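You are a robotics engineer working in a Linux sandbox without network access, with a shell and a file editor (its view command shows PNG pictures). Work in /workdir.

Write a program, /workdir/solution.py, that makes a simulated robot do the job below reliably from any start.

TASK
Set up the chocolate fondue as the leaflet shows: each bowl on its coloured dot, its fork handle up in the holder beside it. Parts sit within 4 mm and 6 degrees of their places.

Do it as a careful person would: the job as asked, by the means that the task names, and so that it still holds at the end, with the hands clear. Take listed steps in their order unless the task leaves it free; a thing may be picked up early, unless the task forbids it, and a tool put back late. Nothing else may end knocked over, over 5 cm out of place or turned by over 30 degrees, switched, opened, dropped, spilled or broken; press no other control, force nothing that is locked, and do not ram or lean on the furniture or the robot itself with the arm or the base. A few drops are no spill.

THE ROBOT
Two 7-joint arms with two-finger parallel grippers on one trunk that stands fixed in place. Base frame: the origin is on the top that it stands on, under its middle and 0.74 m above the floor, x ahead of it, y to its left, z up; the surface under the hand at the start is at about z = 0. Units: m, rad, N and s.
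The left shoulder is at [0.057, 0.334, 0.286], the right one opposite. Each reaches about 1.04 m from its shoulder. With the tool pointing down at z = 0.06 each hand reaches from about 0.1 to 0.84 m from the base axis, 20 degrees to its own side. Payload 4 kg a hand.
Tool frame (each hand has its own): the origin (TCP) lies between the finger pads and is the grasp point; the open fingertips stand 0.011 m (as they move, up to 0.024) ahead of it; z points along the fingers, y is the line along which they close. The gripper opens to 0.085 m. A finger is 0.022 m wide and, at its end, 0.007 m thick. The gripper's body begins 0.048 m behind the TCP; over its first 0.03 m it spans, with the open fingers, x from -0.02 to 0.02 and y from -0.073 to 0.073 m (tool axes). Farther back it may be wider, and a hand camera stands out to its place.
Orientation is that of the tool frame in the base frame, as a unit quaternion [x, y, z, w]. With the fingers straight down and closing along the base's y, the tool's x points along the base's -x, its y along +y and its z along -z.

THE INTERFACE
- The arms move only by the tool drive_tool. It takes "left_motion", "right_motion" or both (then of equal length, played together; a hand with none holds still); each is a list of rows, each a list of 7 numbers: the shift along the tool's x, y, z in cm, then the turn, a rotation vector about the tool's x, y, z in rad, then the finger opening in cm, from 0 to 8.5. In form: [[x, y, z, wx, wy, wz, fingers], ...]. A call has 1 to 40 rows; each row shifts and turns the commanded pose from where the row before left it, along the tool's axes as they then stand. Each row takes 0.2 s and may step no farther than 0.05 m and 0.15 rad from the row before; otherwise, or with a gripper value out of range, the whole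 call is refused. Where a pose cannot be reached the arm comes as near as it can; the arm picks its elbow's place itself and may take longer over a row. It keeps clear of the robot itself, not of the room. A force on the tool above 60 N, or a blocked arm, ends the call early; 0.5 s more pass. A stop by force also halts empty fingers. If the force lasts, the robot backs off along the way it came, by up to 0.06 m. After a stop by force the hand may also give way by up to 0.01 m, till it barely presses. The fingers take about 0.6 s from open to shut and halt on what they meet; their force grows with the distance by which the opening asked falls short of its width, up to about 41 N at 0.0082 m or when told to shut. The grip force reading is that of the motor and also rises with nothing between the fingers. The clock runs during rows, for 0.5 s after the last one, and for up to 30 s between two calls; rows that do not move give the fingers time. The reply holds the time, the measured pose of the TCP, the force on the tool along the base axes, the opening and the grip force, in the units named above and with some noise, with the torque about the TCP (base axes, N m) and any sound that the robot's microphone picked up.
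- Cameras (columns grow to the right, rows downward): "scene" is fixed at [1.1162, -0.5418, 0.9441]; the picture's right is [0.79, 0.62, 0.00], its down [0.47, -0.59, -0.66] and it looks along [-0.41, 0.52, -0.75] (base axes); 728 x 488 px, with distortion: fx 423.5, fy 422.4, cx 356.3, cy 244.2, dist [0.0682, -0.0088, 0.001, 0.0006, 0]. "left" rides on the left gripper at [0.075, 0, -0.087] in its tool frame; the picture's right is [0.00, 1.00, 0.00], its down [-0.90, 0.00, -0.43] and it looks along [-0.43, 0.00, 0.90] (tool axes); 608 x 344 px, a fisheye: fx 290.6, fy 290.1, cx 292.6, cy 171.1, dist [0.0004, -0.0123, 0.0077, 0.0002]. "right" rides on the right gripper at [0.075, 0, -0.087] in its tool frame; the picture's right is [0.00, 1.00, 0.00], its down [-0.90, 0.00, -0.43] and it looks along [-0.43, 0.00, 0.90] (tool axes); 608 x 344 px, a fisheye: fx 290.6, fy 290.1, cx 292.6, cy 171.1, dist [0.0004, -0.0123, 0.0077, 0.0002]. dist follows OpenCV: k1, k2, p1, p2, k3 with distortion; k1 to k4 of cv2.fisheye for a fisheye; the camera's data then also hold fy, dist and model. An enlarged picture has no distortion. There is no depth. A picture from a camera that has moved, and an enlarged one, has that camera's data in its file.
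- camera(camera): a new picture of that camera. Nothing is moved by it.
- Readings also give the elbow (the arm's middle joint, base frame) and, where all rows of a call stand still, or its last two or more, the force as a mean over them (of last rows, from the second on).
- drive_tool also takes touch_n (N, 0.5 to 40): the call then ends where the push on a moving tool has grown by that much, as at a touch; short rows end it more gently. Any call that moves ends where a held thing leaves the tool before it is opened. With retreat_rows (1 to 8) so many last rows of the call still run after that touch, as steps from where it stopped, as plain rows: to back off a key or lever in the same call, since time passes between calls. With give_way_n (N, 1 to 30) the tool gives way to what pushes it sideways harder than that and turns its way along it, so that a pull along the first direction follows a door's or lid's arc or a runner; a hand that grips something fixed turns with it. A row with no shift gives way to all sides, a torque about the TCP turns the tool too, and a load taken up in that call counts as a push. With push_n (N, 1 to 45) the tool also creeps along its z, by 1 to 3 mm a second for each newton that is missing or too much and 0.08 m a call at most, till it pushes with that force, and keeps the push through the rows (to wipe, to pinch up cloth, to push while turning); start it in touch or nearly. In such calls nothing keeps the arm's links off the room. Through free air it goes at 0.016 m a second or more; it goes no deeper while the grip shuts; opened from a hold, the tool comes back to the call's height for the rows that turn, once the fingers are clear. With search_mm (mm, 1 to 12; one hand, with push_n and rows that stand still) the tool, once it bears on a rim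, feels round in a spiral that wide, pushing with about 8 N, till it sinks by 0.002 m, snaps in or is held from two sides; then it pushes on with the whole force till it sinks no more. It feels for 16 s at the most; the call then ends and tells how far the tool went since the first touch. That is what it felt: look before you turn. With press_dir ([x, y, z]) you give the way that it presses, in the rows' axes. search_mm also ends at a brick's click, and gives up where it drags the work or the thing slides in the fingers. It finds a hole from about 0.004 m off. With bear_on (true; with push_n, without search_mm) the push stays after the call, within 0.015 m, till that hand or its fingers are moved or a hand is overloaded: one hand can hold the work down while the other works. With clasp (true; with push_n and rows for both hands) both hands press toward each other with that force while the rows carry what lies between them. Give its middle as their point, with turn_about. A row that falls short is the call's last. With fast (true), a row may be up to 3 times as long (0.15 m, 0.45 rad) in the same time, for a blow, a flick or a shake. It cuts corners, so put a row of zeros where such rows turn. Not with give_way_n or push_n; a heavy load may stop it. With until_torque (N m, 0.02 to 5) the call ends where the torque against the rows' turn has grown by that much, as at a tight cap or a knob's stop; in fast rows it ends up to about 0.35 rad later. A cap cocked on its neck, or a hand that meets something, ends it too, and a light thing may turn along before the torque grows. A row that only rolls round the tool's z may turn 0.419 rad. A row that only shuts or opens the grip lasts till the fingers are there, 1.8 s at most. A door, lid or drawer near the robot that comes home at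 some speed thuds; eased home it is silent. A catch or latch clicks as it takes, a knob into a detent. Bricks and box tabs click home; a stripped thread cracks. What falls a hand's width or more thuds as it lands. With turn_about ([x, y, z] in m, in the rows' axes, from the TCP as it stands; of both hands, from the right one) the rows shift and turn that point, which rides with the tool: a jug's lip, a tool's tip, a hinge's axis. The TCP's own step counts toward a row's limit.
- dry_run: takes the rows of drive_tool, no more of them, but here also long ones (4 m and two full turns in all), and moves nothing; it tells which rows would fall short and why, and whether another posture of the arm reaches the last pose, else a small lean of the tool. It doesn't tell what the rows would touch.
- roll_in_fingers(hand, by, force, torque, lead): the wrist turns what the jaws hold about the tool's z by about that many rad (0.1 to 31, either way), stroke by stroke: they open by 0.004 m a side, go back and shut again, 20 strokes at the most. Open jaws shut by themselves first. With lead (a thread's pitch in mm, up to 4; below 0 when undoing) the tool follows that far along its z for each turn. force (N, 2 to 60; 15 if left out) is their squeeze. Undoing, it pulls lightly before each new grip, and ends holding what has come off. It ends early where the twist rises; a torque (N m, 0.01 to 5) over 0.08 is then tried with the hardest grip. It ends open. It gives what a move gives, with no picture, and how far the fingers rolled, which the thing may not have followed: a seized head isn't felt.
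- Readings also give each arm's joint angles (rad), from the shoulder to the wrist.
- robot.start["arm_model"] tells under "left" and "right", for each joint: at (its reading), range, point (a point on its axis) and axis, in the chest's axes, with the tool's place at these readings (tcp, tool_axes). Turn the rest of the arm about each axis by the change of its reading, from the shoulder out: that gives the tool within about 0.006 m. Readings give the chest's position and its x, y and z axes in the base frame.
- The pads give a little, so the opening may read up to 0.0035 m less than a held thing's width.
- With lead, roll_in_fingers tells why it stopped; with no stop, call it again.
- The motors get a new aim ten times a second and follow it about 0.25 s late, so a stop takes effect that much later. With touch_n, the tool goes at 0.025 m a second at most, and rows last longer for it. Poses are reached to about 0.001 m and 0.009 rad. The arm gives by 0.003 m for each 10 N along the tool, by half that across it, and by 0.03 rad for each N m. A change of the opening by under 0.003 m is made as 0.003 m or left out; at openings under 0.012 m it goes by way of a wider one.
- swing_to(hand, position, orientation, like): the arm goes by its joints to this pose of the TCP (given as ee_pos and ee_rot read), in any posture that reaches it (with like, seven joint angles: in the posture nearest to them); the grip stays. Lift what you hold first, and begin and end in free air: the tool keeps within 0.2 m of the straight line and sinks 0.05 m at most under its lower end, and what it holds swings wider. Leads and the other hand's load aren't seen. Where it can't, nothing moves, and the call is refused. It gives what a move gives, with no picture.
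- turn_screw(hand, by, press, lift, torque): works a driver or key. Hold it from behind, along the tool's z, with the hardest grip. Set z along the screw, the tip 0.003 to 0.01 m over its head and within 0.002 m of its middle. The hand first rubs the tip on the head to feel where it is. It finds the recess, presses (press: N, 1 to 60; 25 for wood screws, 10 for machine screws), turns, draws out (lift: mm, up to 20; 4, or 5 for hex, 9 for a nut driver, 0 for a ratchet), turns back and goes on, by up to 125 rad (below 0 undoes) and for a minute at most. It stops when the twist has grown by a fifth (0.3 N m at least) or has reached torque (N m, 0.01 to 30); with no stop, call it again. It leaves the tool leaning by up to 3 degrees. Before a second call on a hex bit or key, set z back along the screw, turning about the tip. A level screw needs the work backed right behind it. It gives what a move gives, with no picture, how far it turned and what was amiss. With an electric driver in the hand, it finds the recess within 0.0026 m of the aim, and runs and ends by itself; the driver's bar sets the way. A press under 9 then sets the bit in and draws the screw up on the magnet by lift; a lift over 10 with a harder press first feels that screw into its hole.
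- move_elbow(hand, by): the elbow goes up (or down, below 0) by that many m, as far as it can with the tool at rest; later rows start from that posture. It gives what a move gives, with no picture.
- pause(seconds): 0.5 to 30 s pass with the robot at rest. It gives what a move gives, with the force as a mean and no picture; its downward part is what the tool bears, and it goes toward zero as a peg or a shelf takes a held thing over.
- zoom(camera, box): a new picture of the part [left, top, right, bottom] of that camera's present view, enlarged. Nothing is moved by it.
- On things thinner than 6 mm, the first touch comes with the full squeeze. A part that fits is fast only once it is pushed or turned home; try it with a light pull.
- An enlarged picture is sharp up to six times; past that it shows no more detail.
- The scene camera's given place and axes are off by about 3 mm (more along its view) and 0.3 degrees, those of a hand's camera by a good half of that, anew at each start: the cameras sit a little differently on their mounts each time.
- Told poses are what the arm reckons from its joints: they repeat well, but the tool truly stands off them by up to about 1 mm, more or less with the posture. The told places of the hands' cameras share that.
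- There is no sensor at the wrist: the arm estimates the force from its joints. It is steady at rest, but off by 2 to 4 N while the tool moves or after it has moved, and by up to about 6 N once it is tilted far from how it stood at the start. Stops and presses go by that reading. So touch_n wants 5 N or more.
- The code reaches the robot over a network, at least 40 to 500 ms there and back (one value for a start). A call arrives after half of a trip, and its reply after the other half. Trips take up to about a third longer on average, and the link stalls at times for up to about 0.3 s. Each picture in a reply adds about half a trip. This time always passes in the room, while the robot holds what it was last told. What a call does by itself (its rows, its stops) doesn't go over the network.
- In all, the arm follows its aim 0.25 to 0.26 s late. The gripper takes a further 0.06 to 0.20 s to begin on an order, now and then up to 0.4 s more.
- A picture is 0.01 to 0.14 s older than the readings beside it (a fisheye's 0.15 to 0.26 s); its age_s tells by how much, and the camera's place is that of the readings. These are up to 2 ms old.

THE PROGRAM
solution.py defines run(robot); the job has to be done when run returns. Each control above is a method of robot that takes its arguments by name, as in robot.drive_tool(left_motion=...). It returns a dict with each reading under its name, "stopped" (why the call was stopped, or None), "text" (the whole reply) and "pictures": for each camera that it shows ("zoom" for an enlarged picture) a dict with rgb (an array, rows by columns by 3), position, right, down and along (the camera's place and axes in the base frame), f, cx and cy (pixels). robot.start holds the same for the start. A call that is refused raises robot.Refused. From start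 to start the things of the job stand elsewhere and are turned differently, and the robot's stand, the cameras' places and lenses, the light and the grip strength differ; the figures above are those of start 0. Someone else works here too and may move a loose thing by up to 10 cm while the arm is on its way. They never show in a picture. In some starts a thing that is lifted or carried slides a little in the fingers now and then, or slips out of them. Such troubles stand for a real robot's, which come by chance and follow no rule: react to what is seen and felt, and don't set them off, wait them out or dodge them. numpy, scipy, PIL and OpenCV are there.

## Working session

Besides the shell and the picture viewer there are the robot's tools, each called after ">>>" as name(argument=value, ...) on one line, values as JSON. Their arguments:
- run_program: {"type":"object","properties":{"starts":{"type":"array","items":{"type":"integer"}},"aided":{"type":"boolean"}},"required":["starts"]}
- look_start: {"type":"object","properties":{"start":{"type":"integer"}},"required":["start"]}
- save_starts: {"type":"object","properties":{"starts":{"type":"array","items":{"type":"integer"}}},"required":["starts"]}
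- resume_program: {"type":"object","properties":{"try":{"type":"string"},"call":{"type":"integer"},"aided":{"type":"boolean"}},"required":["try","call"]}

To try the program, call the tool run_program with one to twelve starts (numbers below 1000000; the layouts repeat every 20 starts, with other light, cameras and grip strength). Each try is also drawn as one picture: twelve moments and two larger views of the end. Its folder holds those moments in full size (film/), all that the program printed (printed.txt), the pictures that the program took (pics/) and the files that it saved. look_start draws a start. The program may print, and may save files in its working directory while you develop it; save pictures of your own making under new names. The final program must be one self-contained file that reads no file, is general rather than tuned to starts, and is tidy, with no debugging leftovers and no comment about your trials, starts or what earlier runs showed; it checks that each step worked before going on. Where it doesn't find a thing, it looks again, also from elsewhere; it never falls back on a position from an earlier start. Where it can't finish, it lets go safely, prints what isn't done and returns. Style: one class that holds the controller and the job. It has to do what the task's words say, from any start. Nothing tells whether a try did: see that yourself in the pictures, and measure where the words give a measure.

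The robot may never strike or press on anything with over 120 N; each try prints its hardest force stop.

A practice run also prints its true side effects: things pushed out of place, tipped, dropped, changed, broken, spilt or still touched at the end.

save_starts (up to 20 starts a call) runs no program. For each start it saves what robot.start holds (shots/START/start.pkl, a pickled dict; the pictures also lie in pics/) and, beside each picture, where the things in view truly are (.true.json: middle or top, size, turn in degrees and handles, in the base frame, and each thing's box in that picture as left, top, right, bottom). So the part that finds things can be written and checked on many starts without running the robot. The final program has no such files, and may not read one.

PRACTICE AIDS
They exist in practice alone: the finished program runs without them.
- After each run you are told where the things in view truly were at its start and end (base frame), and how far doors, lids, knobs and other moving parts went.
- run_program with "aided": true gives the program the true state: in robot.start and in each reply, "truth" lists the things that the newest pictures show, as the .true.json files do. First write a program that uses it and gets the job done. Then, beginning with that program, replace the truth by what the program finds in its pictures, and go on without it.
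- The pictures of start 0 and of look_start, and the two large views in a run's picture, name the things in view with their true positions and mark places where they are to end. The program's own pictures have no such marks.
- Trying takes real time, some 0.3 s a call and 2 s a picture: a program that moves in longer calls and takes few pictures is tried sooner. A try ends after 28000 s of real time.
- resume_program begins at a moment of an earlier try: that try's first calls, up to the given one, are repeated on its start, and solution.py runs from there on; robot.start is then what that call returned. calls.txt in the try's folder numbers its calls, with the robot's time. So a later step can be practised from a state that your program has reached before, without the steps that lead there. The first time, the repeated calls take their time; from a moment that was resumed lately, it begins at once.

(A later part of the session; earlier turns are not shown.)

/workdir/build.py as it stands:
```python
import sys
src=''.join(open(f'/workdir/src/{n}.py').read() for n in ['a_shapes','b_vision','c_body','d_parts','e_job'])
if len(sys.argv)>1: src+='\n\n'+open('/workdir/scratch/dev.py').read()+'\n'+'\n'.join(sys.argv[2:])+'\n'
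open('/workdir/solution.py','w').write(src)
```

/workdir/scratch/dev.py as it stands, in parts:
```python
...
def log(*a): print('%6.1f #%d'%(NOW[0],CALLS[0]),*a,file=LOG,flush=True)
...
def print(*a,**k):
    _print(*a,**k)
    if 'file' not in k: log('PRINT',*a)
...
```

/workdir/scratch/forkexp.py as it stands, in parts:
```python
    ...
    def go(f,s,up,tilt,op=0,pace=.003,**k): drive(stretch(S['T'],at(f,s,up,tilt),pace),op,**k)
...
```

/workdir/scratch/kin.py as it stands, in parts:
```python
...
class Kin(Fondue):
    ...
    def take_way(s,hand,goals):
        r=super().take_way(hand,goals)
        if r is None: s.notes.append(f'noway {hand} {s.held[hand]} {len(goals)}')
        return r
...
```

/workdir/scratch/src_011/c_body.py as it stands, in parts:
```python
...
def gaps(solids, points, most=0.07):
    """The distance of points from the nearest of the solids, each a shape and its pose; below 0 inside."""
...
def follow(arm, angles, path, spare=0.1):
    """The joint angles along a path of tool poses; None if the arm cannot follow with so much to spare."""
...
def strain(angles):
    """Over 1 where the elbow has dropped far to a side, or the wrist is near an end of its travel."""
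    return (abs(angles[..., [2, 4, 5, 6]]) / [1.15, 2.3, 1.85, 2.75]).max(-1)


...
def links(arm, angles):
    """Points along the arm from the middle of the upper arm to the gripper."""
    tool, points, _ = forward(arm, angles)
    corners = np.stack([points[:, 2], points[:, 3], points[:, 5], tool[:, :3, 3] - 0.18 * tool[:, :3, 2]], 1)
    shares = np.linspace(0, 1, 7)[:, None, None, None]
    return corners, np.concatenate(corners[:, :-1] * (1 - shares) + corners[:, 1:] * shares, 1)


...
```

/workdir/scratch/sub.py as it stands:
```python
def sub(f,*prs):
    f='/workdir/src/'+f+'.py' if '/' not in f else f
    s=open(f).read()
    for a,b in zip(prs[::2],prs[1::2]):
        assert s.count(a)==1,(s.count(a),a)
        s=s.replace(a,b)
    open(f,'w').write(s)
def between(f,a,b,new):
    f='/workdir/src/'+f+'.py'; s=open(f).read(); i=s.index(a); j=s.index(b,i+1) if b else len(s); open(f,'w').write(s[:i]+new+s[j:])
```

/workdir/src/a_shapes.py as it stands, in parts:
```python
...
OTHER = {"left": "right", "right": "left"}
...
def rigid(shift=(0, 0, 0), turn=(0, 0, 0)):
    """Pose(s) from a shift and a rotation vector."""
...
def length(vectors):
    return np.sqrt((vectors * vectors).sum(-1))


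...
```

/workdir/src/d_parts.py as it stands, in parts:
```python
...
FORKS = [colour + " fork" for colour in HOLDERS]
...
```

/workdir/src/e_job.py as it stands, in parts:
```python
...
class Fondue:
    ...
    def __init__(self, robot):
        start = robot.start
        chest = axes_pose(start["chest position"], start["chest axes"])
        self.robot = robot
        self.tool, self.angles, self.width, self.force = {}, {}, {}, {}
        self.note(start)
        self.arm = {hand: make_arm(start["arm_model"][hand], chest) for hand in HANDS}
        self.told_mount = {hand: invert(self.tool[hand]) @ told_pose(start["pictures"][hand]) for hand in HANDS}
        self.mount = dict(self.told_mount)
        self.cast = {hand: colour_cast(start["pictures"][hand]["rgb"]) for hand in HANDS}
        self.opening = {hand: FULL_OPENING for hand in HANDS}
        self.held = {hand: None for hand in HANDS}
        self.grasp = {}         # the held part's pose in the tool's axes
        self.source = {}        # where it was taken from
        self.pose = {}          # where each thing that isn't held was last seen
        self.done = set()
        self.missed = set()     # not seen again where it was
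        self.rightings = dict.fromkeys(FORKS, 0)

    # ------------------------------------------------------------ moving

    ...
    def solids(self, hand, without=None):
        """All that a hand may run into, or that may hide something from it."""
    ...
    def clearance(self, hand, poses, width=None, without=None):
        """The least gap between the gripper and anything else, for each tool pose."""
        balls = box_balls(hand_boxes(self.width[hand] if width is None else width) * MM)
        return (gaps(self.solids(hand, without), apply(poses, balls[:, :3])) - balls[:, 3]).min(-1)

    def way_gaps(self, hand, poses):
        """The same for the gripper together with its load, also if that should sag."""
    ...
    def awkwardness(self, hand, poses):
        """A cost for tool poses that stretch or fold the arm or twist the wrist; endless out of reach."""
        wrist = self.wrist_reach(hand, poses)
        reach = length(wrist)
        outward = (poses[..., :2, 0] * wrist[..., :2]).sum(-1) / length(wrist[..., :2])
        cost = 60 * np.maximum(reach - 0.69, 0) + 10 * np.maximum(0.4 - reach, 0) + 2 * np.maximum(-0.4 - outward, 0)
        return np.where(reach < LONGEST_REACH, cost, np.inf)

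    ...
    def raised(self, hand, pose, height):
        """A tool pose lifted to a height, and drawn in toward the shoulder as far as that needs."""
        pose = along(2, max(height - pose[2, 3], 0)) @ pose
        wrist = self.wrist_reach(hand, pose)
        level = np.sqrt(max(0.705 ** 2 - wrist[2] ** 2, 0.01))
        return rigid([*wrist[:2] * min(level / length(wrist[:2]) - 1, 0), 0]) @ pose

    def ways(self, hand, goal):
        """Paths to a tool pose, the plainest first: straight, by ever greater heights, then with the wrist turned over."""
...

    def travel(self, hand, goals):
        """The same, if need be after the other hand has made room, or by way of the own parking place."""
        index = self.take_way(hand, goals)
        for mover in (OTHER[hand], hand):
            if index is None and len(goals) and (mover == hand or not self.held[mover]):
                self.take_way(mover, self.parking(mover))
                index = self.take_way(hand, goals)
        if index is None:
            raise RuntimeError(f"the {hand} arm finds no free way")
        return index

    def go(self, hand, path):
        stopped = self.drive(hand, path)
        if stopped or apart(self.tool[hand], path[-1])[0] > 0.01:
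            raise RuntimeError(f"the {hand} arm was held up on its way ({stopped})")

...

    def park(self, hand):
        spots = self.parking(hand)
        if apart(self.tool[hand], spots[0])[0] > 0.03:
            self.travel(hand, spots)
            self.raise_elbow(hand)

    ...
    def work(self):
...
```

```bash
cd /workdir && cat > scratch/t9.py <<'E'
import sys; sys.argv=['x']; __name__='m'
exec(open('/workdir/scratch/kin.py').read())
class Stop(Exception): pass
class K(Kin):
    def travel(s,hand,goals):
        try: return super().travel(hand,goals)
        except RuntimeError: s.goals=goals; s.h=hand; raise Stop
k=K(16)
try: k.work()
except Stop: pass
hand=k.h; arm=k.arm[hand]; solids=k.solids(hand); print(hand,np.round(k.tool[hand],2),np.round(k.angles[hand],2))
print('link gap',gaps(solids,links(arm,k.angles[hand][None])[1]).min(), k.clearance(hand,k.tool[hand][None]))
for g in k.goals[:2]:
  for path in k.ways(hand,g):
    tr=follow(arm,k.angles[hand],path)
    if tr is None:
        n=next(i for i in range(len(path)) if follow(arm,k.angles[hand],path[:i+1]) is None); print(len(path),'nofollow at',n,np.round(follow(arm,k.angles[hand],path[:n])[-1],2) if n else ''); continue
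    print(len(path),'link',round(gaps(solids,links(arm,tr)[1]).min(),3),'hand',round(k.way_gaps(hand,path).min(),3),strain(tr[-1]).round(2))
print(np.round(arm['limits'],2).T)
E
OMP_NUM_THREADS=1 python3 scratch/t9.py | head -50
```

```text
left [[ 0.03 -0.96  0.27  0.39]
 [-0.12 -0.28 -0.95 -0.03]
 [ 0.99  0.   -0.12  0.18]
 [ 0.    0.    0.    1.  ]] [ 0.21  0.98 -0.04  2.48  1.04 -1.58  0.29]
link gap 0.07 [0.03564466]
35 nofollow at 3 [ 0.17  0.91 -0.02  2.49  1.07 -1.5   0.14]
39 nofollow at 3 [ 0.2   0.92  0.01  2.49  1.07 -1.54  0.34]
39 nofollow at 1 [ 0.21  0.94 -0.04  2.48  1.03 -1.56  0.26]
43 nofollow at 1 [ 0.21  0.94 -0.04  2.48  1.03 -1.56  0.26]
42 nofollow at 1 [ 0.21  0.95 -0.04  2.48  1.03 -1.57  0.27]
46 nofollow at 1 [ 0.21  0.95 -0.04  2.48  1.03 -1.57  0.27]
43 nofollow at 1 [ 0.21  0.94 -0.04  2.49  1.03 -1.56  0.26]
47 nofollow at 1 [ 0.21  0.94 -0.04  2.49  1.03 -1.56  0.26]
45 nofollow at 1 [ 0.21  0.94 -0.04  2.49  1.03 -1.56  0.26]
49 nofollow at 1 [ 0.21  0.94 -0.04  2.49  1.03 -1.56  0.26]
47 nofollow at 1 [ 0.21  0.94 -0.04  2.49  1.03 -1.56  0.26]
51 nofollow at 1 [ 0.21  0.94 -0.04  2.49  1.03 -1.56  0.26]
32 link 0.07 hand 0.001 0.69
16 nofollow at 2 [ 0.19  0.93 -0.02  2.49  1.06 -1.54  0.25]
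58 nofollow at 3 [ 0.21  0.94  0.    2.49  1.06 -1.56  0.37]
20 nofollow at 1 [ 0.21  0.94 -0.04  2.48  1.03 -1.56  0.26]
62 nofollow at 1 [ 0.21  0.94 -0.04  2.48  1.03 -1.56  0.26]
23 nofollow at 1 [ 0.21  0.95 -0.04  2.48  1.03 -1.57  0.27]
65 nofollow at 1 [ 0.21  0.95 -0.04  2.48  1.03 -1.57  0.27]
24 nofollow at 1 [ 0.21  0.94 -0.04  2.49  1.03 -1.56  0.26]
66 nofollow at 1 [ 0.21  0.94 -0.04  2.49  1.03 -1.56  0.26]
26 nofollow at 1 [ 0.21  0.94 -0.04  2.49  1.03 -1.56  0.26]
68 nofollow at 1 [ 0.21  0.94 -0.04  2.49  1.03 -1.56  0.26]
28 nofollow at 1 [ 0.21  0.94 -0.04  2.49  1.03 -1.56  0.26]
70 nofollow at 1 [ 0.21  0.94 -0.04  2.49  1.03 -1.56  0.26]
28 link 0.07 hand -0.002 0.87
[[-3.05 -2.2  -3.05  0.03 -3.05 -2.04 -3.05]
 [ 3.05  2.2   3.05  2.53  3.05  2.04  3.05]]
```

```bash
cd /workdir && cat > scratch/ed.py <<'E'
import sys; sys.path.insert(0,'/workdir/scratch')
from sub import *
between('e_job','    def travel(self, hand, goals):','    def go(self','''    def travel(self, hand, goals):
        """The same, if need be after the other hand has made room, after a step aside, or by way of the parking place."""
        index = self.take_way(hand, goals)
        for mover, spots in ((OTHER[hand], self.parking), (hand, self.nearby), (hand, self.parking)):
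            if index is None and len(goals) and (mover == hand or not self.held[mover]):
                self.take_way(mover, spots(mover))
                index = self.take_way(hand, goals)
        if index is None:
            raise RuntimeError(f"the {hand} arm finds no free way")
        return index

''')
sub('e_job','''    def park(self, hand):''','''    def nearby(self, hand):
        """Tool poses around the present one, the easiest and roomiest first."""
        spots = rigid(self.random.normal(size=(60, 3)) * 0.06) @ self.tool[hand]
        return spots[np.argsort(self.awkwardness(hand, spots) - 30 * self.way_gaps(hand, spots))[:6]]

    def park(self, hand):''',
'''        self.rightings = dict.fromkeys(FORKS, 0)
''','''        self.rightings = dict.fromkeys(FORKS, 0)
        self.random = np.random.default_rng(0)
''',
'''        cost = 60 * np.maximum(reach - 0.69, 0) + 10 * np.maximum(0.4 - reach, 0) + 2 * np.maximum(-0.4 - outward, 0)
''','''        cost = np.interp(reach, [0.25, 0.33, 0.4, 0.69, 0.73], [6, 0.7, 0, 0, 2.4]) + 2 * np.maximum(-0.4 - outward, 0)
''',
'''        """A tool pose lifted to a height, and drawn in toward the shoulder as far as that needs."""''',
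'''        """A tool pose lifted to a height, and moved toward or from the shoulder as far as the arm needs."""''',
'''        level = np.sqrt(max(0.705 ** 2 - wrist[2] ** 2, 0.01))
        return rigid([*wrist[:2] * min(level / length(wrist[:2]) - 1, 0), 0]) @ pose
''','''        least, most = np.sqrt(np.maximum(np.array([0.3, 0.705]) ** 2 - wrist[2] ** 2, 0.01)) / length(wrist[:2])
        return rigid([*wrist[:2] * (np.clip(1, least, most) - 1), 0]) @ pose
''')
E
python3 scratch/ed.py && OMP_NUM_THREADS=1 timeout 550 python3 scratch/kin.py | cut -c1-230
```

```text
0 board [ 0.55 -0.01] rrrrrrllllllll sim 649s cpu 14s top [60, 61, 61, 91, 133, 130, 160, 159, 90, 60, 330, 305, 120, 188] 'The fondue is set up.' []
1 board [ 0.48 -0.01] rrrrrrllllllll sim 636s cpu 14s top [60, 62, 62, 92, 133, 130, 160, 160, 90, 60, 291, 287, 189, 189] 'The fondue is set up.' []
2 board [0.5  0.04] rrrrrrllllllll sim 656s cpu 24s top [60, 62, 92, 92, 133, 130, 160, 160, 90, 60, 331, 331, 218, 489] 'The fondue is set up.' ['tight right None None']
4 board [0.5  0.04] rrrrrrllllllll sim 638s cpu 16s top [60, 62, 92, 62, 133, 130, 160, 160, 90, 60, 331, 331, 218, 398] 'The fondue is set up.' []
5 board [ 0.47 -0.  ] rrrrrrllllllll sim 642s cpu 16s top [60, 62, 62, 92, 133, 130, 160, 160, 90, 60, 331, 331, 218, 289] 'The fondue is set up.' []
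6 board [ 0.46 -0.  ] rrrrrrllllllll sim 638s cpu 19s top [60, 122, 122, 92, 133, 130, 160, 160, 90, 60, 331, 331, 243, 335] 'The fondue is set up.' ['tight right None None']
7 board [0.53 0.04] rrrrrrllllllll sim 656s cpu 15s top [60, 122, 122, 122, 133, 130, 160, 160, 90, 60, 331, 291, 109, 188] 'The fondue is set up.' []
9 board [ 0.58 -0.  ] rrrrrrllllllll sim 645s cpu 13s top [60, 91, 122, 91, 133, 130, 160, 159, 90, 60, 231, 302, 100, 188] 'The fondue is set up.' []
10 board [ 0.47 -0.01] rrrrrrllllllll sim 634s cpu 17s top [60, 122, 122, 92, 133, 130, 160, 160, 90, 60, 331, 331, 288, 343] 'The fondue is set up.' []
11 board [ 0.57 -0.01] rrrrrrllllllll sim 656s cpu 16s top [60, 62, 62, 92, 133, 130, 160, 160, 90, 60, 292, 330, 217, 330] 'The fondue is set up.' ['tight left green fork None']
12 board [ 0.48 -0.01] rrrrrrllllllll sim 654s cpu 15s top [60, 62, 62, 92, 133, 130, 160, 160, 90, 60, 272, 332, 117, 189] 'The fondue is set up.' []
13 board [ 0.58 -0.01] rrrrrrllllllll sim 642s cpu 14s top [60, 62, 92, 92, 133, 130, 160, 159, 90, 60, 231, 276, 248, 188] 'The fondue is set up.' []
14 board [0.4  0.03] rrrrrrllllllll sim 663s cpu 16s top [60, 62, 62, 92, 133, 130, 160, 160, 90, 60, 300, 291, 99, 188] 'The fondue is set up.' ['tight left yellow fork None']
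15 board [ 0.58 -0.01] rrrrrrllllllll sim 643s cpu 14s top [60, 122, 122, 92, 133, 130, 160, 159, 90, 60, 231, 280, 248, 188] 'The fondue is set up.' []
16 board [ 0.48 -0.01] rrrrrrllllllll sim 643s cpu 15s top [60, 92, 122, 92, 133, 130, 160, 160, 90, 60, 264, 291, 99, 188] 'The fondue is set up.' []
17 board [0.51 0.04] rrrrrrllllllll sim 651s cpu 14s top [60, 62, 92, 92, 133, 130, 160, 160, 90, 60, 292, 331, 188, 105] 'The fondue is set up.' []
18 board [ 0.58 -0.01] rrrrrrllllllll sim 670s cpu 15s top [60, 92, 122, 92, 132, 130, 160, 159, 90, 60, 330, 263, 219, 188] 'The fondue is set up.' ['tight left green fork None']
19 board [ 0.58 -0.01] rrrrrrllllllll sim 670s cpu 18s top [60, 122, 122, 61, 132, 130, 60, 60, 159, 160, 281, 331, 290, 248] 'The fondue is set up.' []
```

```bash
cd /workdir && python3 build.py dev "" && cat > scratch/lg.sh <<'E'
for d in "$@"; do echo "== $d"; grep -h "PRINT\|placed\|FIND\|SET_DOWN\|REFUSED\|real\|TEXT\|left the tool" runs/$d/log.txt | cut -c1-130; done
E
```

```text
(no output)
```

>>> run_program(starts=[11,2], aided=true)

```text
start 11: the program ran to its end; ended at 1381 s after 654 calls; force stops 0; side effects: none; picture: runs/019_start11/film.png
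truly, at the start (base frame, m): fondue board middle [0.566, -0.006, 0.032], turned 89.0 degrees; black leg middle [0.725, -0.315, 0.049], turned 88.0 degrees; black leg middle [0.727, -0.268, 0.049], turned 88.0 degrees; black leg middle [0.729, -0.221, 0.049], turned 88.0 degrees; pink tealight middle [0.582, -0.396, 0.013], turned 88.0 degrees; pot ring middle [0.613, -0.27, 0.01], turned 88.0 degrees; fondue pot middle [0.676, -0.406, 0.036], turned 4.0 degrees; red dip bowl middle [0.723, 0.424, 0.023], turned 86.0 degrees; red fondue fork middle [0.642, 0.287, 0.023], turned 86.0 degrees; green dip bowl middle [0.676, 0.363, 0.023], turned 86.0 degrees; green fondue fork middle [0.638, 0.227, 0.023], turned 86.0 degrees; yellow dip bowl middle [0.63, 0.431, 0.023], turned 86.0 degrees; yellow fondue fork middle [0.645, 0.317, 0.023], turned 86.0 degrees; blue dip bowl middle [0.583, 0.37, 0.023], turned 86.0 degrees; blue fondue fork middle [0.64, 0.257, 0.023], turned 86.0 degrees; fondue set leaflet middle [0.295, -0.011, 0.133], turned 101.0 degrees
truly, at the end (base frame, m): fondue board middle [0.566, -0.006, 0.032], turned 89.0 degrees; black leg middle [0.593, -0.054, 0.062], turned 89.0 degrees; black leg middle [0.595, 0.042, 0.062], turned 104.0 degrees; black leg middle [0.511, -0.005, 0.062], turned 85.0 degrees; pink tealight middle [0.566, -0.006, 0.026], turned 101.0 degrees; pot ring middle [0.559, -0.006, 0.098], turned 89.0 degrees; fondue pot middle [0.566, -0.007, 0.105], turned -29.0 degrees; red dip bowl middle [0.604, -0.119, 0.036], turned 55.0 degrees; red fondue fork middle [0.65, -0.076, 0.103], turned 103.0 degrees; green dip bowl middle [0.524, -0.117, 0.036], turned 101.0 degrees; green fondue fork middle [0.489, -0.078, 0.104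], turned 1.0 degrees; yellow dip bowl middle [0.528, 0.107, 0.036], turned 71.0 degrees; yellow fondue fork middle [0.494, 0.063, 0.104], turned -17.0 degrees; blue dip bowl middle [0.607, 0.105, 0.036], turned 70.0 degrees; blue fondue fork middle [0.643, 0.064, 0.104], turned -9.0 degrees; toy boat middle [0.5, -0.55, 0.018], turned 160.0 degrees
red fork: the red fork doesn't stand in its place
red fork: there is no room to grip the red fork
red fork: there is no room to grip the red fork
red fork: there is no room to grip the red fork
red fork: there is no room to grip the red fork
green fork: the green fork doesn't stand in its place
green fork: the green fork doesn't stand in its place
green fork: the green fork doesn't stand in its place
green fork: the green fork doesn't stand in its place
green fork: the green fork doesn't stand in its place
blue fork: the blue fork doesn't stand in its place
blue fork: the blue fork doesn't stand in its place
pot: there is no room to grip the pot
pot: there is no room to grip the pot
pot: there is no room to grip the pot
pot: there is no room to grip the pot
pot: there is no room to grip the pot
green bowl: there is no room to grip the green bowl
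green bowl: there is no room to grip the green bowl
green bowl: there is no room to grip the green bowl
green bowl: there is no room to grip the green bowl
green bowl: there is no room to grip the green bowl
red bowl: there is no room to grip the red bowl
red bowl: there is no room to grip the red bowl
red bowl: there is no room to grip the red bowl
red bowl: there is no room to grip the red bowl
red bowl: there is no room to grip the red bowl
yellow bowl: there is no room to grip the yellow bowl
yellow bowl: there is no room to grip the yellow bowl
yellow bowl: there is no room to grip the yellow bowl
yellow bowl: there is no room to grip the yellow bowl
yellow bowl: there is no room to grip the yellow bowl
blue bowl: there is no room to grip the blue bowl
blue bowl: there is no room to grip the blue bowl
blue bowl: there is no room to grip the blue bowl
blue bowl: there is no room to grip the blue bowl
blue bowl: there is no room to grip the blue bowl
red fork: there is no room to grip the red fork
red fork: there is no room to grip the red fork
red fork: there is no room to grip the red fork
red fork: there is no room to grip the red fork
red fork: there is no room to grip the red fork
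green fork: the green fork doesn't stand in its place
Not done: pot, green bowl, red bowl, yellow bowl, blue bowl, red fork

start 2: the program ran to its end; ended at 936 s after 456 calls; force stops 0; side effects: none; picture: runs/019_start2/film.png
truly, at the start (base frame, m): fondue board middle [0.505, 0.036, 0.032], turned 88.0 degrees; black leg middle [0.668, -0.265, 0.049], turned 87.0 degrees; black leg middle [0.67, -0.218, 0.049], turned 87.0 degrees; black leg middle [0.673, -0.171, 0.049], turned 87.0 degrees; pink tealight middle [0.523, -0.345, 0.013], turned 87.0 degrees; pot ring middle [0.556, -0.219, 0.01], turned 87.0 degrees; fondue pot middle [0.63, -0.351, 0.036], turned 87.0 degrees; red dip bowl middle [0.643, 0.459, 0.023], turned 93.0 degrees; red fondue fork middle [0.58, 0.313, 0.023], turned 93.0 degrees; green dip bowl middle [0.603, 0.393, 0.023], turned 93.0 degrees; green fondue fork middle [0.583, 0.253, 0.023], turned 93.0 degrees; yellow dip bowl middle [0.55, 0.454, 0.023], turned 93.0 degrees; yellow fondue fork middle [0.578, 0.343, 0.023], turned 93.0 degrees; blue dip bowl middle [0.511, 0.388, 0.023], turned 93.0 degrees; blue fondue fork middle [0.581, 0.283, 0.023], turned 93.0 degrees; fondue set leaflet middle [0.261, 0.028, 0.133], turned 84.0 degrees
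truly, at the end (base frame, m): fondue board middle [0.505, 0.036, 0.032], turned 88.0 degrees; black leg middle [0.449, 0.038, 0.062], turned 85.0 degrees; black leg middle [0.534, 0.083, 0.062], turned 85.0 degrees; black leg middle [0.531, -0.013, 0.062], turned 84.0 degrees; pink tealight middle [0.505, 0.036, 0.026], turned 100.0 degrees; pot ring middle [0.497, 0.036, 0.098], turned 88.0 degrees; fondue pot middle [0.505, 0.036, 0.105], turned 100.0 degrees; red dip bowl middle [0.542, -0.077, 0.036], turned 61.0 degrees; red fondue fork middle [0.574, -0.043, 0.103], turned -31.0 degrees; green dip bowl middle [0.462, -0.074, 0.036], turned 91.0 degrees; green fondue fork middle [0.425, -0.035, 0.104], turned -18.0 degrees; yellow dip bowl middle [0.469, 0.149, 0.036], turned 90.0 degrees; yellow fondue fork middle [0.429, 0.106, 0.104], turned -47.0 degrees; blue dip bowl middle [0.549, 0.147, 0.036], turned 75.0 degrees; blue fondue fork middle [0.582, 0.1, 0.104], turned -17.0 degrees; toy boat middle [0.45, -0.5, 0.018], turned 160.0 degrees
red fork: the red fork doesn't stand in its place
red fork: there is no room to grip the red fork
red fork: there is no room to grip the red fork
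red fork: there is no room to grip the red fork
red fork: there is no room to grip the red fork
blue fork: the blue fork doesn't stand in its place
yellow fork: the yellow fork doesn't stand in its place
red fork: there is no room to grip the red fork
red fork: there is no room to grip the red fork
red fork: there is no room to grip the red fork
red fork: there is no room to grip the red fork
red fork: there is no room to grip the red fork
Not done: red fork
```

```bash
cd /workdir; sh scratch/lg.sh 019_start11 019_start2 | grep -v "no room" | uniq -f2 | cut -c1-100
```

```text
== 019_start11
   1.8 #1 FIND board
 117.4 #51  placed tealight True 1.9mm 0.4deg TRUE 1.4mm 0deg
 153.2 #72  placed leg 1 True 0.6mm 0.8deg TRUE 1.3mm 0deg
 191.2 #93  placed leg 2 True 0.5mm 0.2deg TRUE 2.0mm 0deg
 229.1 #114  placed leg 3 True 0.5mm 0.1deg TRUE 1.8mm 0deg
 268.6 #135  placed ring True 0.9mm 0.2deg TRUE 7.3mm 0deg
 338.5 #164  placed pot True 1.7mm 0.1deg TRUE 3.3mm 0deg
 386.1 #187  placed green bowl True 0.6mm 0.8deg TRUE 1.2mm 0deg
 428.7 #208  placed red bowl True 0.7mm 0.3deg TRUE 0.7mm 0deg
 469.4 #229  placed yellow bowl True 0.6mm 0.2deg TRUE 1.2mm 0deg
 506.7 #250  placed blue bowl True 0.6mm 0.3deg TRUE 0.9mm 0deg
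 569.9 #280  placed red fork False 8.6mm 7.5deg TRUE 9.4mm 7deg
 583.0 #283  placed red fork False 8.6mm 7.4deg TRUE 9.6mm 7deg
 583.0 #283 PRINT red fork: the red fork doesn't stand in its place
 583.0 #283  placed red fork False 8.6mm 7.4deg TRUE 9.6mm 7deg
 672.8 #323  placed green fork False 8.9mm 8.1deg TRUE 8.1mm 8deg
 685.9 #326  placed green fork False 9.2mm 8.0deg TRUE 7.9mm 8deg
 685.9 #326 PRINT green fork: the green fork doesn't stand in its place
 685.9 #326  placed green fork False 9.2mm 8.0deg TRUE 7.9mm 8deg
 727.6 #347  placed green fork False 9.1mm 8.1deg TRUE 11.0mm 8deg
 740.6 #350  placed green fork False 9.4mm 8.7deg TRUE 10.8mm 8deg
 740.6 #350 PRINT green fork: the green fork doesn't stand in its place
 740.6 #350  placed green fork False 9.4mm 8.7deg TRUE 10.8mm 8deg
 774.9 #370  placed green fork False 9.3mm 10.1deg TRUE 8.3mm 8deg
 782.9 #372  placed green fork False 9.6mm 13.4deg TRUE 8.9mm 8deg
 782.9 #372 PRINT green fork: the green fork doesn't stand in its place
 782.9 #372  placed green fork False 9.6mm 13.4deg TRUE 8.9mm 8deg
 814.6 #391  placed green fork False 2.2mm 18.6deg TRUE 5.9mm 1deg
 822.7 #393 PRINT green fork: the green fork doesn't stand in its place
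 822.7 #393  placed green fork False 2.2mm 18.6deg TRUE 5.9mm 1deg
 855.0 #413  placed green fork False 7.9mm 32.6deg TRUE 15.0mm 8deg
 863.4 #415  placed green fork False 8.0mm 32.5deg TRUE 15.0mm 8deg
 863.4 #415 PRINT green fork: the green fork doesn't stand in its place
 905.5 #432 FIND board
 954.6 #456  placed blue fork False 6.9mm 4.8deg TRUE 4.7mm 5deg
 960.0 #458  placed blue fork False 6.8mm 4.9deg TRUE 4.7mm 5deg
 960.0 #458 PRINT blue fork: the blue fork doesn't stand in its place
 960.0 #458  placed blue fork False 6.8mm 4.9deg TRUE 4.7mm 5deg
1003.0 #481  placed blue fork False 4.1mm 2.6deg TRUE 2.7mm 3deg
1016.2 #484  placed blue fork False 4.2mm 2.6deg TRUE 2.8mm 3deg
1016.2 #484 PRINT blue fork: the blue fork doesn't stand in its place
1016.2 #484  placed blue fork False 4.2mm 2.6deg TRUE 2.8mm 3deg
1052.9 #505  placed blue fork True 1.6mm 0.4deg TRUE 1.6mm 0deg
1115.3 #535  placed yellow fork False 4.0mm 2.4deg TRUE 3.6mm 2deg
1128.2 #538  placed yellow fork True 3.0mm 2.6deg TRUE 3.2mm 2deg
1265.7 #595  placed red fork False 9.9mm 7.6deg TRUE 11.0mm 7deg
1280.9 #605  placed green fork False 9.7mm 7.9deg TRUE 11.1mm 8deg
1330.7 #631  placed green fork False 9.2mm 8.1deg TRUE 11.6mm 8deg
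1343.8 #634  placed green fork False 9.1mm 7.9deg TRUE 11.1mm 8deg
1343.8 #634 PRINT green fork: the green fork doesn't stand in its place
1343.8 #634  placed green fork False 9.1mm 7.9deg TRUE 11.1mm 8deg
1375.5 #653  placed green fork True 3.2mm 0.0deg TRUE 2.4mm 1deg
1380.8 #654 PRINT Not done: pot, green bowl, red bowl, yellow bowl, blue bowl, red fork
1380.8 #654 real 1592.812587738037 cpu 246.684202784
== 019_start2
   0.0 #0 FIND board
 112.1 #54  placed tealight True 1.5mm 0.6deg TRUE 0.8mm 0deg
 148.1 #75  placed leg 1 True 0.2mm 0.1deg TRUE 0.7mm 0deg
 184.2 #96  placed leg 2 True 0.2mm 0.2deg TRUE 0.7mm 0deg
 223.1 #117  placed leg 3 True 0.5mm 0.2deg TRUE 0.5mm 0deg
 260.4 #138  placed ring True 0.3mm 0.7deg TRUE 7.8mm 0deg
 301.1 #159  placed pot True 0.4mm 0.6deg TRUE 0.5mm 0deg
 344.2 #181  placed green bowl True 0.6mm 0.2deg TRUE 1.0mm 0deg
 389.4 #203  placed red bowl True 0.6mm 0.8deg TRUE 0.7mm 0deg
 430.3 #224  placed yellow bowl True 0.3mm 0.6deg TRUE 1.0mm 0deg
 467.0 #245  placed blue bowl True 0.7mm 0.5deg TRUE 0.8mm 0deg
 533.0 #274  placed red fork False 8.8mm 6.8deg TRUE 7.4mm 7deg
 541.1 #276  placed red fork False 8.7mm 7.1deg TRUE 7.3mm 7deg
 541.1 #276 PRINT red fork: the red fork doesn't stand in its place
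 541.1 #276  placed red fork False 8.7mm 7.1deg TRUE 7.3mm 7deg
 560.9 #283 FIND red fork
 686.7 #343  placed green fork True 3.2mm 1.4deg TRUE 3.5mm 1deg
 756.0 #374  placed blue fork False 8.4mm 6.9deg TRUE 8.5mm 7deg
 761.7 #376 PRINT blue fork: the blue fork doesn't stand in its place
 761.7 #376  placed blue fork False 8.4mm 6.9deg TRUE 8.5mm 7deg
 801.8 #398  placed blue fork True 2.2mm 1.1deg TRUE 2.9mm 1deg
 870.4 #427  placed yellow fork False 9.1mm 8.3deg TRUE 9.3mm 8deg
 875.6 #429  placed yellow fork False 9.0mm 8.0deg TRUE 9.3mm 8deg
 875.6 #429 PRINT yellow fork: the yellow fork doesn't stand in its place
 875.6 #429  placed yellow fork False 9.0mm 8.0deg TRUE 9.3mm 8deg
 914.9 #450  placed yellow fork True 3.5mm 0.0deg TRUE 4.0mm 1deg
 935.8 #456 PRINT Not done: red fork
 935.8 #456 real 1046.416773557663 cpu 140.984619167
```

```bash
cd /workdir && python3 - <<'E'
import re
for r in ('019_start11','019_start2'):
    L=open(f'runs/{r}/log.txt').read().split('\n')
    for i,l in enumerate(L):
        if 'CHECK' in l and 'fork' in l:
            res=next(x for x in L[i:] if 'placed' in x)
            print(r[4:],l[12:].strip(),'=>',res.split('placed')[1])
            j=max(k for k in range(i) if "touch_n" in L[k] and 'drive' in L[k])
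            for x in L[j-3:i-1]:
                if 'drive' in x: print('     ',re.sub(r"^.*drive . ","",x).replace("{'touch_n': 8}",'T').replace('.0,',',')[:100])
E
```

```text
start11 CHECK right red fork =>  red fork False 8.6mm 7.5deg TRUE 9.4mm 7deg
      4 T [625, -86, 226.0] err [0.6, 0.1, 0.8] 0.008 w11.5 F [0.1, -5.8, 2.6] 
      16 T [624, -86, 184.0] err [-0.3, 0.3, -0.1] 0.005 w11.5 F [-1.6, -7.5, 3.6] 
      4  [627, -85, 181.0] err [0, -0.5, 0.2] 0.003 w11.5 F [-3.6, -8, 2.3] 
      6 T [628, -85, 176.0] err [0.8, -0.3, 7.9] 0.012 w11.5 F [-3.7, -8.1, 9.2] 
      1  [628, -85, 176.0] err [0.3, 0.1, 1.9] 0.002 w11.5 F [-4.1, -7.4, 10.4] 
      1  [629, -85, 176.0] err [0.6, -0.1, 1.6] 0.003 w11.5 F [-4.3, -6.9, 12.3] 
      1  [629, -85, 176.0] err [0.5, 0, 2.1] 0.006 w11.5 F [-4.4, -5.7, 14.8] 
      1  [629, -85, 176.0] err [-0.1, 0.1, 1.9] 0.003 w11.5 F [-3.8, -6.1, 15.7] 
      1  [629, -85, 176.0] err [0, 0.2, -0.1] 0.003 w30.4 F [-2.1, -7, 1.4] 
start11 CHECK right green fork =>  green fork False 8.9mm 8.1deg TRUE 8.1mm 8deg
      16 T [484, -58, 183.0] err [-0.9, 0.2, -0.1] 0.005 w11.5 F [-5.1, -3.2, -0.1] 
      4  [486, -61, 179.0] err [0.1, 0.4, -0.2] 0.008 w11.5 F [-6, -1.4, -1.1] 
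      6 T [487, -62, 176.0] err [0.7, -0.3, 9.0] 0.007 w11.5 F [-5.6, -3.6, -0.2] 
      1  [487, -61, 176.0] err [0.2, 0.4, 1.9] 0.005 w11.5 F [-7, -3.1, 3.5] 
      1  [487, -61, 176.0] err [-0.2, 0.1, 2.0] 0.000 w11.5 F [-7.3, -3.1, 6.7] 
      1  [486, -62, 176.0] err [-0.4, -0.7, 1.8] 0.006 w11.5 F [-7.4, -2.9, 9.8] 
      1  [486, -62, 176.0] err [0.1, 0.1, -0.1] 0.003 w30.4 F [-6.4, -3.5, 0.0] 
start11 CHECK right green fork =>  green fork False 9.1mm 8.1deg TRUE 11.0mm 8deg
      1  [488, -96, 186.0] err [0, 0, 0.1] 0.000 w12.0 F [0.5, 0.8, 1.6] 
      12  [490, -72, 191.0] err [0.3, 0.5, -0.2] 0.009 w12.0 F [0.8, -0.8, -0.6] 
      6 T [490, -72, 188.0] err [0.5, 0.7, 8.9] 0.001 w12.0 F [0.8, 0, 0.9] 
      1  [490, -72, 188.0] err [0.1, 0, 2.0] 0.003 w12.0 F [0.3, 0, 4.4] 
      1  [490, -72, 188.0] err [0, -0.2, 2.0] 0.002 w12.0 F [0.5, -0.1, 7.8] 
      1  [490, -71, 188.0] err [0.4, 0.9, 2.3] 0.000 w12.0 F [-0.4, -0.7, 10.9] 
      1  [490, -71, 188.0] err [-0.1, 0.1, 0.0] 0.002 w17.5 F [1.3, 0.5, 0.3] 
start11 CHECK right green fork =>  green fork False 9.3mm 10.1deg TRUE 8.3mm 8deg
      1  [490, -54, 186.0] err [0, 0, 0.3] 0.007 w12.0 F [2.1, -0.7, 0.9] 
      12  [488, -78, 191.0] err [-0.4, 0.6, 0.0] 0.004 w12.0 F [1.5, 2.1, 0.0] 
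      6 T [490, -79, 187.0] err [0.8, 0.1, 8.6] 0.004 w12.0 F [-0.1, 0.7, 1.1] 
      1  [489, -79, 187.0] err [-0.5, 0, 1.9] 0.002 w12.0 F [0.4, 0.4, 4.4] 
      1  [490, -79, 187.0] err [0.7, 0.3, 2.0] 0.002 w12.0 F [-0.2, -0.3, 7.9] 
      1  [490, -79, 187.0] err [0.1, -0.2, 2.0] 0.000 w12.0 F [-0.2, -0.2, 11.4] 
      1  [490, -79, 187.0] err [-0.1, -0.1, -0.1] 0.003 w17.5 F [1, 0, 1.4] 
start11 CHECK right green fork =>  green fork False 2.2mm 18.6deg TRUE 5.9mm 1deg
      1  [489, -96, 186.0] err [-0.1, 0.1, 0.0] 0.004 w12.0 F [0.8, 0.4, 0.8] 
      12  [489, -79, 188.0] err [0.3, -0.6, 0.3] 0.003 w12.0 F [1.5, -0.9, -1.3] 
      6 T [490, -79, 188.0] err [0.7, -0.5, 11.5] 0.005 w12.0 F [0.8, -0.3, 0.5] 
      1  [490, -79, 188.0] err [0.2, 0.1, 2.0] 0.002 w12.0 F [0.3, -0.7, 4.1] 
      1  [490, -79, 188.0] err [0.3, 0.3, 2.0] 0.002 w12.0 F [-0.1, -0.3, 8.0] 
      1  [490, -79, 188.0] err [-0.1, -0.3, 2.0] 0.002 w12.0 F [-0.5, -0.6, 10.5] 
      1  [490, -79, 187.0] err [-0.1, 0, -0.2] 0.002 w17.5 F [0.8, -0.5, -0.1] 
start11 CHECK right green fork =>  green fork False 7.9mm 32.6deg TRUE 15.0mm 8deg
      1  [488, -76, 188.0] err [-0.1, 0, -0.1] 0.010 w11.5 F [0.8, 0.1, 1.3] 
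      5  [491, -78, 188.0] err [0.7, -0.2, 5.7] 0.008 w11.5 F [-0.9, 1.9, 10.1] 
      8 T [490, -78, 182.0] err [0.3, -0, 11.5] 0.008 w11.5 F [1.2, 0.5, 0.1] 
      1  [490, -78, 180.0] err [-0.5, -0.4, -0.1] 0.009 w11.5 F [0.3, -0.1, 0.2] 
      1  [490, -78, 180.0] err [0.4, 0.2, 1.9] 0.002 w11.5 F [0.2, 0.3, 3.4] 
      1  [490, -78, 179.0] err [0.2, 0.4, 1.9] 0.003 w11.5 F [-0.3, 0.3, 5.7] 
      1  [491, -78, 179.0] err [0.3, 0.2, 2.0] 0.003 w11.5 F [-0.6, 0.2, 10.7] 
      1  [491, -78, 179.0] err [-0.1, -0.1, -0.1] 0.003 w17.5 F [1.6, 1.3, 1.0] 
start11 CHECK right blue fork =>  blue fork False 6.9mm 4.8deg TRUE 4.7mm 5deg
      16 T [644, 81, 183.0] err [-0.3, -0.7, -0.6] 0.005 w11.5 F [-5.4, -3.5, -0.9] 
      4  [645, 78, 180.0] err [0.5, -0.1, 0.1] 0.006 w11.5 F [-7.4, -2.1, 0.3] 
      6 T [644, 78, 177.0] err [-0.9, -0.7, 8.9] 0.007 w11.5 F [-5.2, -2.5, -0.1] 
      1  [644, 78, 177.0] err [0.2, 0.2, 2.0] 0.003 w11.5 F [-6.2, -3, 2.9] 
      1  [644, 78, 177.0] err [-0.2, 0, 2.0] 0.000 w11.5 F [-5.9, -2.4, 5.6] 
      1  [644, 79, 177.0] err [0.4, 0.5, 2.1] 0.004 w11.5 F [-6.5, -2.8, 8.7] 
      1  [644, 79, 177.0] err [0.1, 0.1, -0.1] 0.002 w30.4 F [-4.7, -3.4, -0.3] 
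start11 CHECK left blue fork =>  blue fork False 4.1mm 2.6deg TRUE 2.7mm 3deg
      1  [640, 49, 188.0] err [0, -0.1, 0.2] 0.000 w12.0 F [1.2, -1.7, 1.2] 
      9  [643, 58, 192.0] err [0.5, -0.2, -0.0] 0.007 w12.0 F [0.2, 0.5, -0.1] 
      6 T [643, 58, 188.0] err [0.4, -0.5, 8.2] 0.005 w12.0 F [-0.5, -1.5, 0.7] 
      1  [643, 58, 188.0] err [-0.3, 0.1, 2.0] 0.003 w12.0 F [-1.7, -1.6, 4.6] 
      1  [643, 58, 188.0] err [0.2, 0.1, 2.0] 0.003 w12.0 F [-2.1, -1.3, 7.0] 
      1  [643, 58, 188.0] err [0.3, 0, 2.0] 0.000 w12.0 F [-2.4, -1.1, 9.4] 
      1  [643, 58, 188.0] err [-0.2, 0, 0.0] 0.002 w17.5 F [-1.1, -1.4, 1.7] 
start11 CHECK left blue fork =>  blue fork True 1.6mm 0.4deg TRUE 1.6mm 0deg
      1  [642, 54, 189.0] err [-0.1, -0.1, 0.3] 0.000 w12.0 F [0.9, -0.3, 1.3] 
      6  [643, 65, 192.0] err [-0.6, 0.2, -0.2] 0.004 w12.0 F [-0.7, -2.6, -1.2] 
      6 T [644, 65, 189.0] err [-0.1, -0.2, 9.0] 0.004 w12.0 F [-0.5, -0.2, 1.2] 
      1  [644, 65, 189.0] err [-0.1, 0, 2.0] 0.000 w12.0 F [-0.9, 0, 3.8] 
      1  [644, 64, 189.0] err [0.1, -0.1, 2.0] 0.002 w12.0 F [-1.3, 0.2, 6.2] 
      1  [644, 64, 189.0] err [0.2, -0.2, 2.0] 0.003 w12.0 F [-1.5, 0.2, 8.7] 
      1  [644, 64, 189.0] err [0.2, -0.1, 2.0] 0.002 w12.0 F [-2.1, -0.1, 11.2] 
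      1  [644, 64, 189.0] err [-0.3, 0.1, 0.0] 0.003 w17.5 F [-1.3, -0.4, 0.6] 
start11 CHECK right yellow fork =>  yellow fork False 4.0mm 2.4deg TRUE 3.6mm 2deg
      16 T [491, 85, 142.0] err [-0.1, -0.1, -0.6] 0.005 w11.5 F [-7.1, -4.3, -0.4] 
      4  [491, 82, 140.0] err [0.2, 0.3, 0.7] 0.003 w11.5 F [-5.7, -5.4, -0.7] 
      7 T [491, 82, 137.0] err [-0, 0.2, 9.6] 0.004 w11.5 F [-6.1, -3.7, 0.5] 
      1  [491, 82, 137.0] err [0.1, 0.2, 2.0] 0.003 w11.5 F [-6.7, -2.8, 4.4] 
      1  [491, 82, 137.0] err [0.1, 0.1, 2.0] 0.002 w11.5 F [-7, -1.9, 8.3] 
      1  [491, 82, 136.0] err [0, -0.4, 1.8] 0.005 w11.5 F [-6.5, -1.9, 12.3] 
      1  [491, 82, 136.0] err [-0.1, 0.1, -0.1] 0.000 w30.4 F [-5.6, -3.4, 0.4] 
start11 CHECK right green fork =>  green fork False 9.2mm 8.1deg TRUE 11.6mm 8deg
      1  [490, -55, 186.0] err [0, 0, -0.1] 0.003 w12.0 F [0.4, 0.2, 0.6] 
      12  [487, -72, 192.0] err [-0.3, 0, 0.3] 0.006 w12.0 F [3.2, 0.8, -1.1] 
      6 T [488, -72, 188.0] err [0.7, -0.1, 8.4] 0.003 w12.0 F [0.7, 0.3, 1.6] 
      1  [488, -73, 188.0] err [-0.2, -0.1, 2.0] 0.002 w12.0 F [1.2, -0.1, 3.3] 
      1  [488, -72, 188.0] err [-0.2, 0.1, 2.0] 0.002 w12.0 F [1.2, -0.3, 6.3] 
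      1  [488, -72, 188.0] err [0.5, 0.1, 2.0] 0.003 w12.0 F [0.6, -0.5, 9.2] 
      1  [488, -72, 188.0] err [0.1, 0.4, 1.7] 0.002 w12.0 F [1.1, -0.4, 12.9] 
      1  [488, -72, 187.0] err [-0.2, -0.1, -0.2] 0.002 w17.5 F [1.2, 0.1, -0.1] 
start11 CHECK right green fork =>  green fork True 3.2mm 0.0deg TRUE 2.4mm 1deg
      1  [489, -55, 187.0] err [0, 0, 0.0] 0.000 w12.0 F [0.3, 0.7, 0.3] 
      12  [488, -79, 193.0] err [-0.1, 0.6, -0.1] 0.009 w12.0 F [1.9, 1, -0.5] 
      6 T [489, -80, 189.0] err [0.8, -0.2, 7.8] 0.002 w12.0 F [2.2, -0.2, 0.4] 
      1  [489, -80, 189.0] err [-0.1, -0.3, 2.0] 0.000 w12.0 F [2.1, 0.1, 3.4] 
      1  [489, -80, 189.0] err [0.3, 0.4, 2.0] 0.000 w12.0 F [1.3, -0.3, 7.1] 
      1  [489, -80, 189.0] err [0, -0.1, 1.9] 0.002 w12.0 F [1.3, -0.1, 10.2] 
      1  [489, -80, 189.0] err [-0.1, 0, -0.1] 0.002 w17.5 F [1.7, 0.4, 0.1] 
start2 CHECK right red fork =>  red fork False 8.8mm 6.8deg TRUE 7.4mm 7deg
      16 T [584, -18, 187.0] err [0.2, -0.3, -0.6] 0.006 w11.6 F [-2.3, -1.9, 0.7] 
      4  [583, -21, 183.0] err [0, 0.3, -0.7] 0.006 w11.6 F [-2, -1, -0.4] 
      6 T [583, -21, 180.0] err [0.3, 0.2, 7.9] 0.010 w11.6 F [-1.8, -0.8, 0.7] 
      1  [582, -21, 180.0] err [-0.4, -0.7, 2.1] 0.004 w11.6 F [-1.5, -1.2, 3.6] 
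      1  [583, -22, 180.0] err [0.1, -0.2, 2.0] 0.003 w11.6 F [-2.2, -0.5, 6.3] 
      1  [583, -22, 180.0] err [0.3, -0.1, 2.0] 0.002 w11.6 F [-2.7, 0.3, 9.3] 
      1  [583, -22, 180.0] err [0, 0, -0.1] 0.000 w30.3 F [-1.9, -1.1, 0.3] 
start2 CHECK right green fork =>  green fork True 3.2mm 1.4deg TRUE 3.5mm 1deg
      16 T [427, -12, 187.0] err [0, -0.5, -0.7] 0.008 w11.6 F [-2.7, -1.5, 1.4] 
      4  [427, -14, 184.0] err [0.4, 0.7, 0.4] 0.005 w11.6 F [-3.4, -0.4, 0.7] 
      6 T [427, -15, 180.0] err [-0.1, 0.2, 8.1] 0.006 w11.6 F [-2.4, -1.8, 1.2] 
      1  [427, -15, 180.0] err [-0.1, 0, 2.0] 0.002 w11.6 F [-2.5, -1, 5.0] 
      1  [427, -15, 180.0] err [-0.1, 0, 1.9] 0.002 w11.6 F [-3, -0.1, 8.8] 
      1  [426, -15, 179.0] err [-0.7, -0.3, 1.7] 0.006 w11.6 F [-2.3, -0.3, 12.1] 
      1  [426, -15, 179.0] err [0.2, 0, 0.0] 0.000 w30.3 F [-2, -2.1, 1.0] 
start2 CHECK right blue fork =>  blue fork False 8.4mm 6.9deg TRUE 8.5mm 7deg
      16 T [583, 123, 140.0] err [0.3, 0.1, 0.3] 0.004 w11.6 F [-2.7, -2.9, 0.7] 
      4  [583, 120, 135.0] err [0.6, 0.6, -0.5] 0.006 w11.6 F [-1.9, -0.3, 2.1] 
      6 T [583, 119, 133.0] err [0.2, -0.2, 9.3] 0.002 w11.6 F [-1.5, -1.9, 1.7] 
      1  [583, 119, 133.0] err [0.2, 0.1, 1.9] 0.003 w11.6 F [-2, -1.4, 4.8] 
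      1  [583, 120, 133.0] err [0.2, 0.3, 2.0] 0.005 w11.6 F [-2.9, -0.7, 8.2] 
      1  [583, 119, 133.0] err [-0.1, -0.1, 2.0] 0.003 w11.6 F [-3.1, 0.8, 11.1] 
      1  [583, 119, 133.0] err [-0.2, -0.1, -0.2] 0.003 w29.9 F [-1.8, -2.5, 0.3] 
start2 CHECK left blue fork =>  blue fork True 2.2mm 1.1deg TRUE 2.9mm 1deg
      1  [589, 121, 188.0] err [0.1, 0, 0.1] 0.000 w11.9 F [-0.1, -0.9, 0.0] 
      11  [582, 100, 192.0] err [-0, 0.2, -0.6] 0.002 w11.9 F [1.5, 0.1, 0.1] 
      6 T [582, 99, 189.0] err [0.1, -0.2, 9.1] 0.003 w11.9 F [1.3, 0.2, 1.5] 
      1  [582, 99, 189.0] err [0.2, -0.1, 2.0] 0.003 w11.9 F [0.6, 0.2, 4.8] 
      1  [582, 99, 189.0] err [-0.4, -0.1, 2.0] 0.002 w11.9 F [0.7, 0.2, 7.5] 
      1  [582, 99, 189.0] err [0.6, 0.1, 2.0] 0.002 w11.9 F [-0.4, 1, 10.6] 
      1  [582, 99, 189.0] err [0, 0.1, -0.1] 0.003 w18.4 F [1.1, 0.1, 0.9] 
start2 CHECK right yellow fork =>  yellow fork False 9.1mm 8.3deg TRUE 9.3mm 8deg
      16 T [441, 125, 141.0] err [0.2, 0.3, -0.5] 0.008 w11.6 F [-2.2, -1.4, 0.5] 
      4  [440, 123, 138.0] err [0.8, 1, 0.6] 0.006 w11.6 F [-1.3, 2.2, 1.8] 
      7 T [439, 122, 134.0] err [-0.1, -0.1, 8.1] 0.005 w11.6 F [-2.6, -1, 1.4] 
      1  [439, 122, 134.0] err [0.3, 0.3, 2.0] 0.002 w11.6 F [-2.5, -0.3, 5.5] 
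      1  [439, 122, 134.0] err [0.1, 0.2, 1.9] 0.003 w11.6 F [-2.7, 0.4, 9.4] 
      1  [439, 122, 134.0] err [0.2, 0.1, 1.8] 0.004 w11.6 F [-2.7, 0.7, 13.2] 
      1  [439, 123, 134.0] err [0, 0.3, -0.1] 0.002 w29.9 F [-2.2, -1.1, 0.8] 
start2 CHECK left yellow fork =>  yellow fork True 3.5mm 0.0deg TRUE 4.0mm 1deg
      1  [417, 95, 187.0] err [0, 0, 0.1] 0.000 w11.9 F [0.6, -0.6, 1.7] 
      12  [428, 106, 192.0] err [-0.9, -0.3, -0.1] 0.008 w11.9 F [-0.5, -0.6, 0.8] 
      6 T [429, 106, 188.0] err [0.2, -0.3, 8.7] 0.002 w11.9 F [-0.5, -0.4, 2.6] 
      1  [429, 106, 188.0] err [0.1, -0.1, 2.0] 0.004 w11.9 F [-0.9, 0, 6.8] 
      1  [430, 106, 188.0] err [0.3, -0.1, 2.0] 0.000 w11.9 F [-1.7, 0.4, 10.8] 
      1  [429, 106, 188.0] err [-0.3, 0, -0.1] 0.000 w18.4 F [-0.3, -0.4, 2.3] 
```

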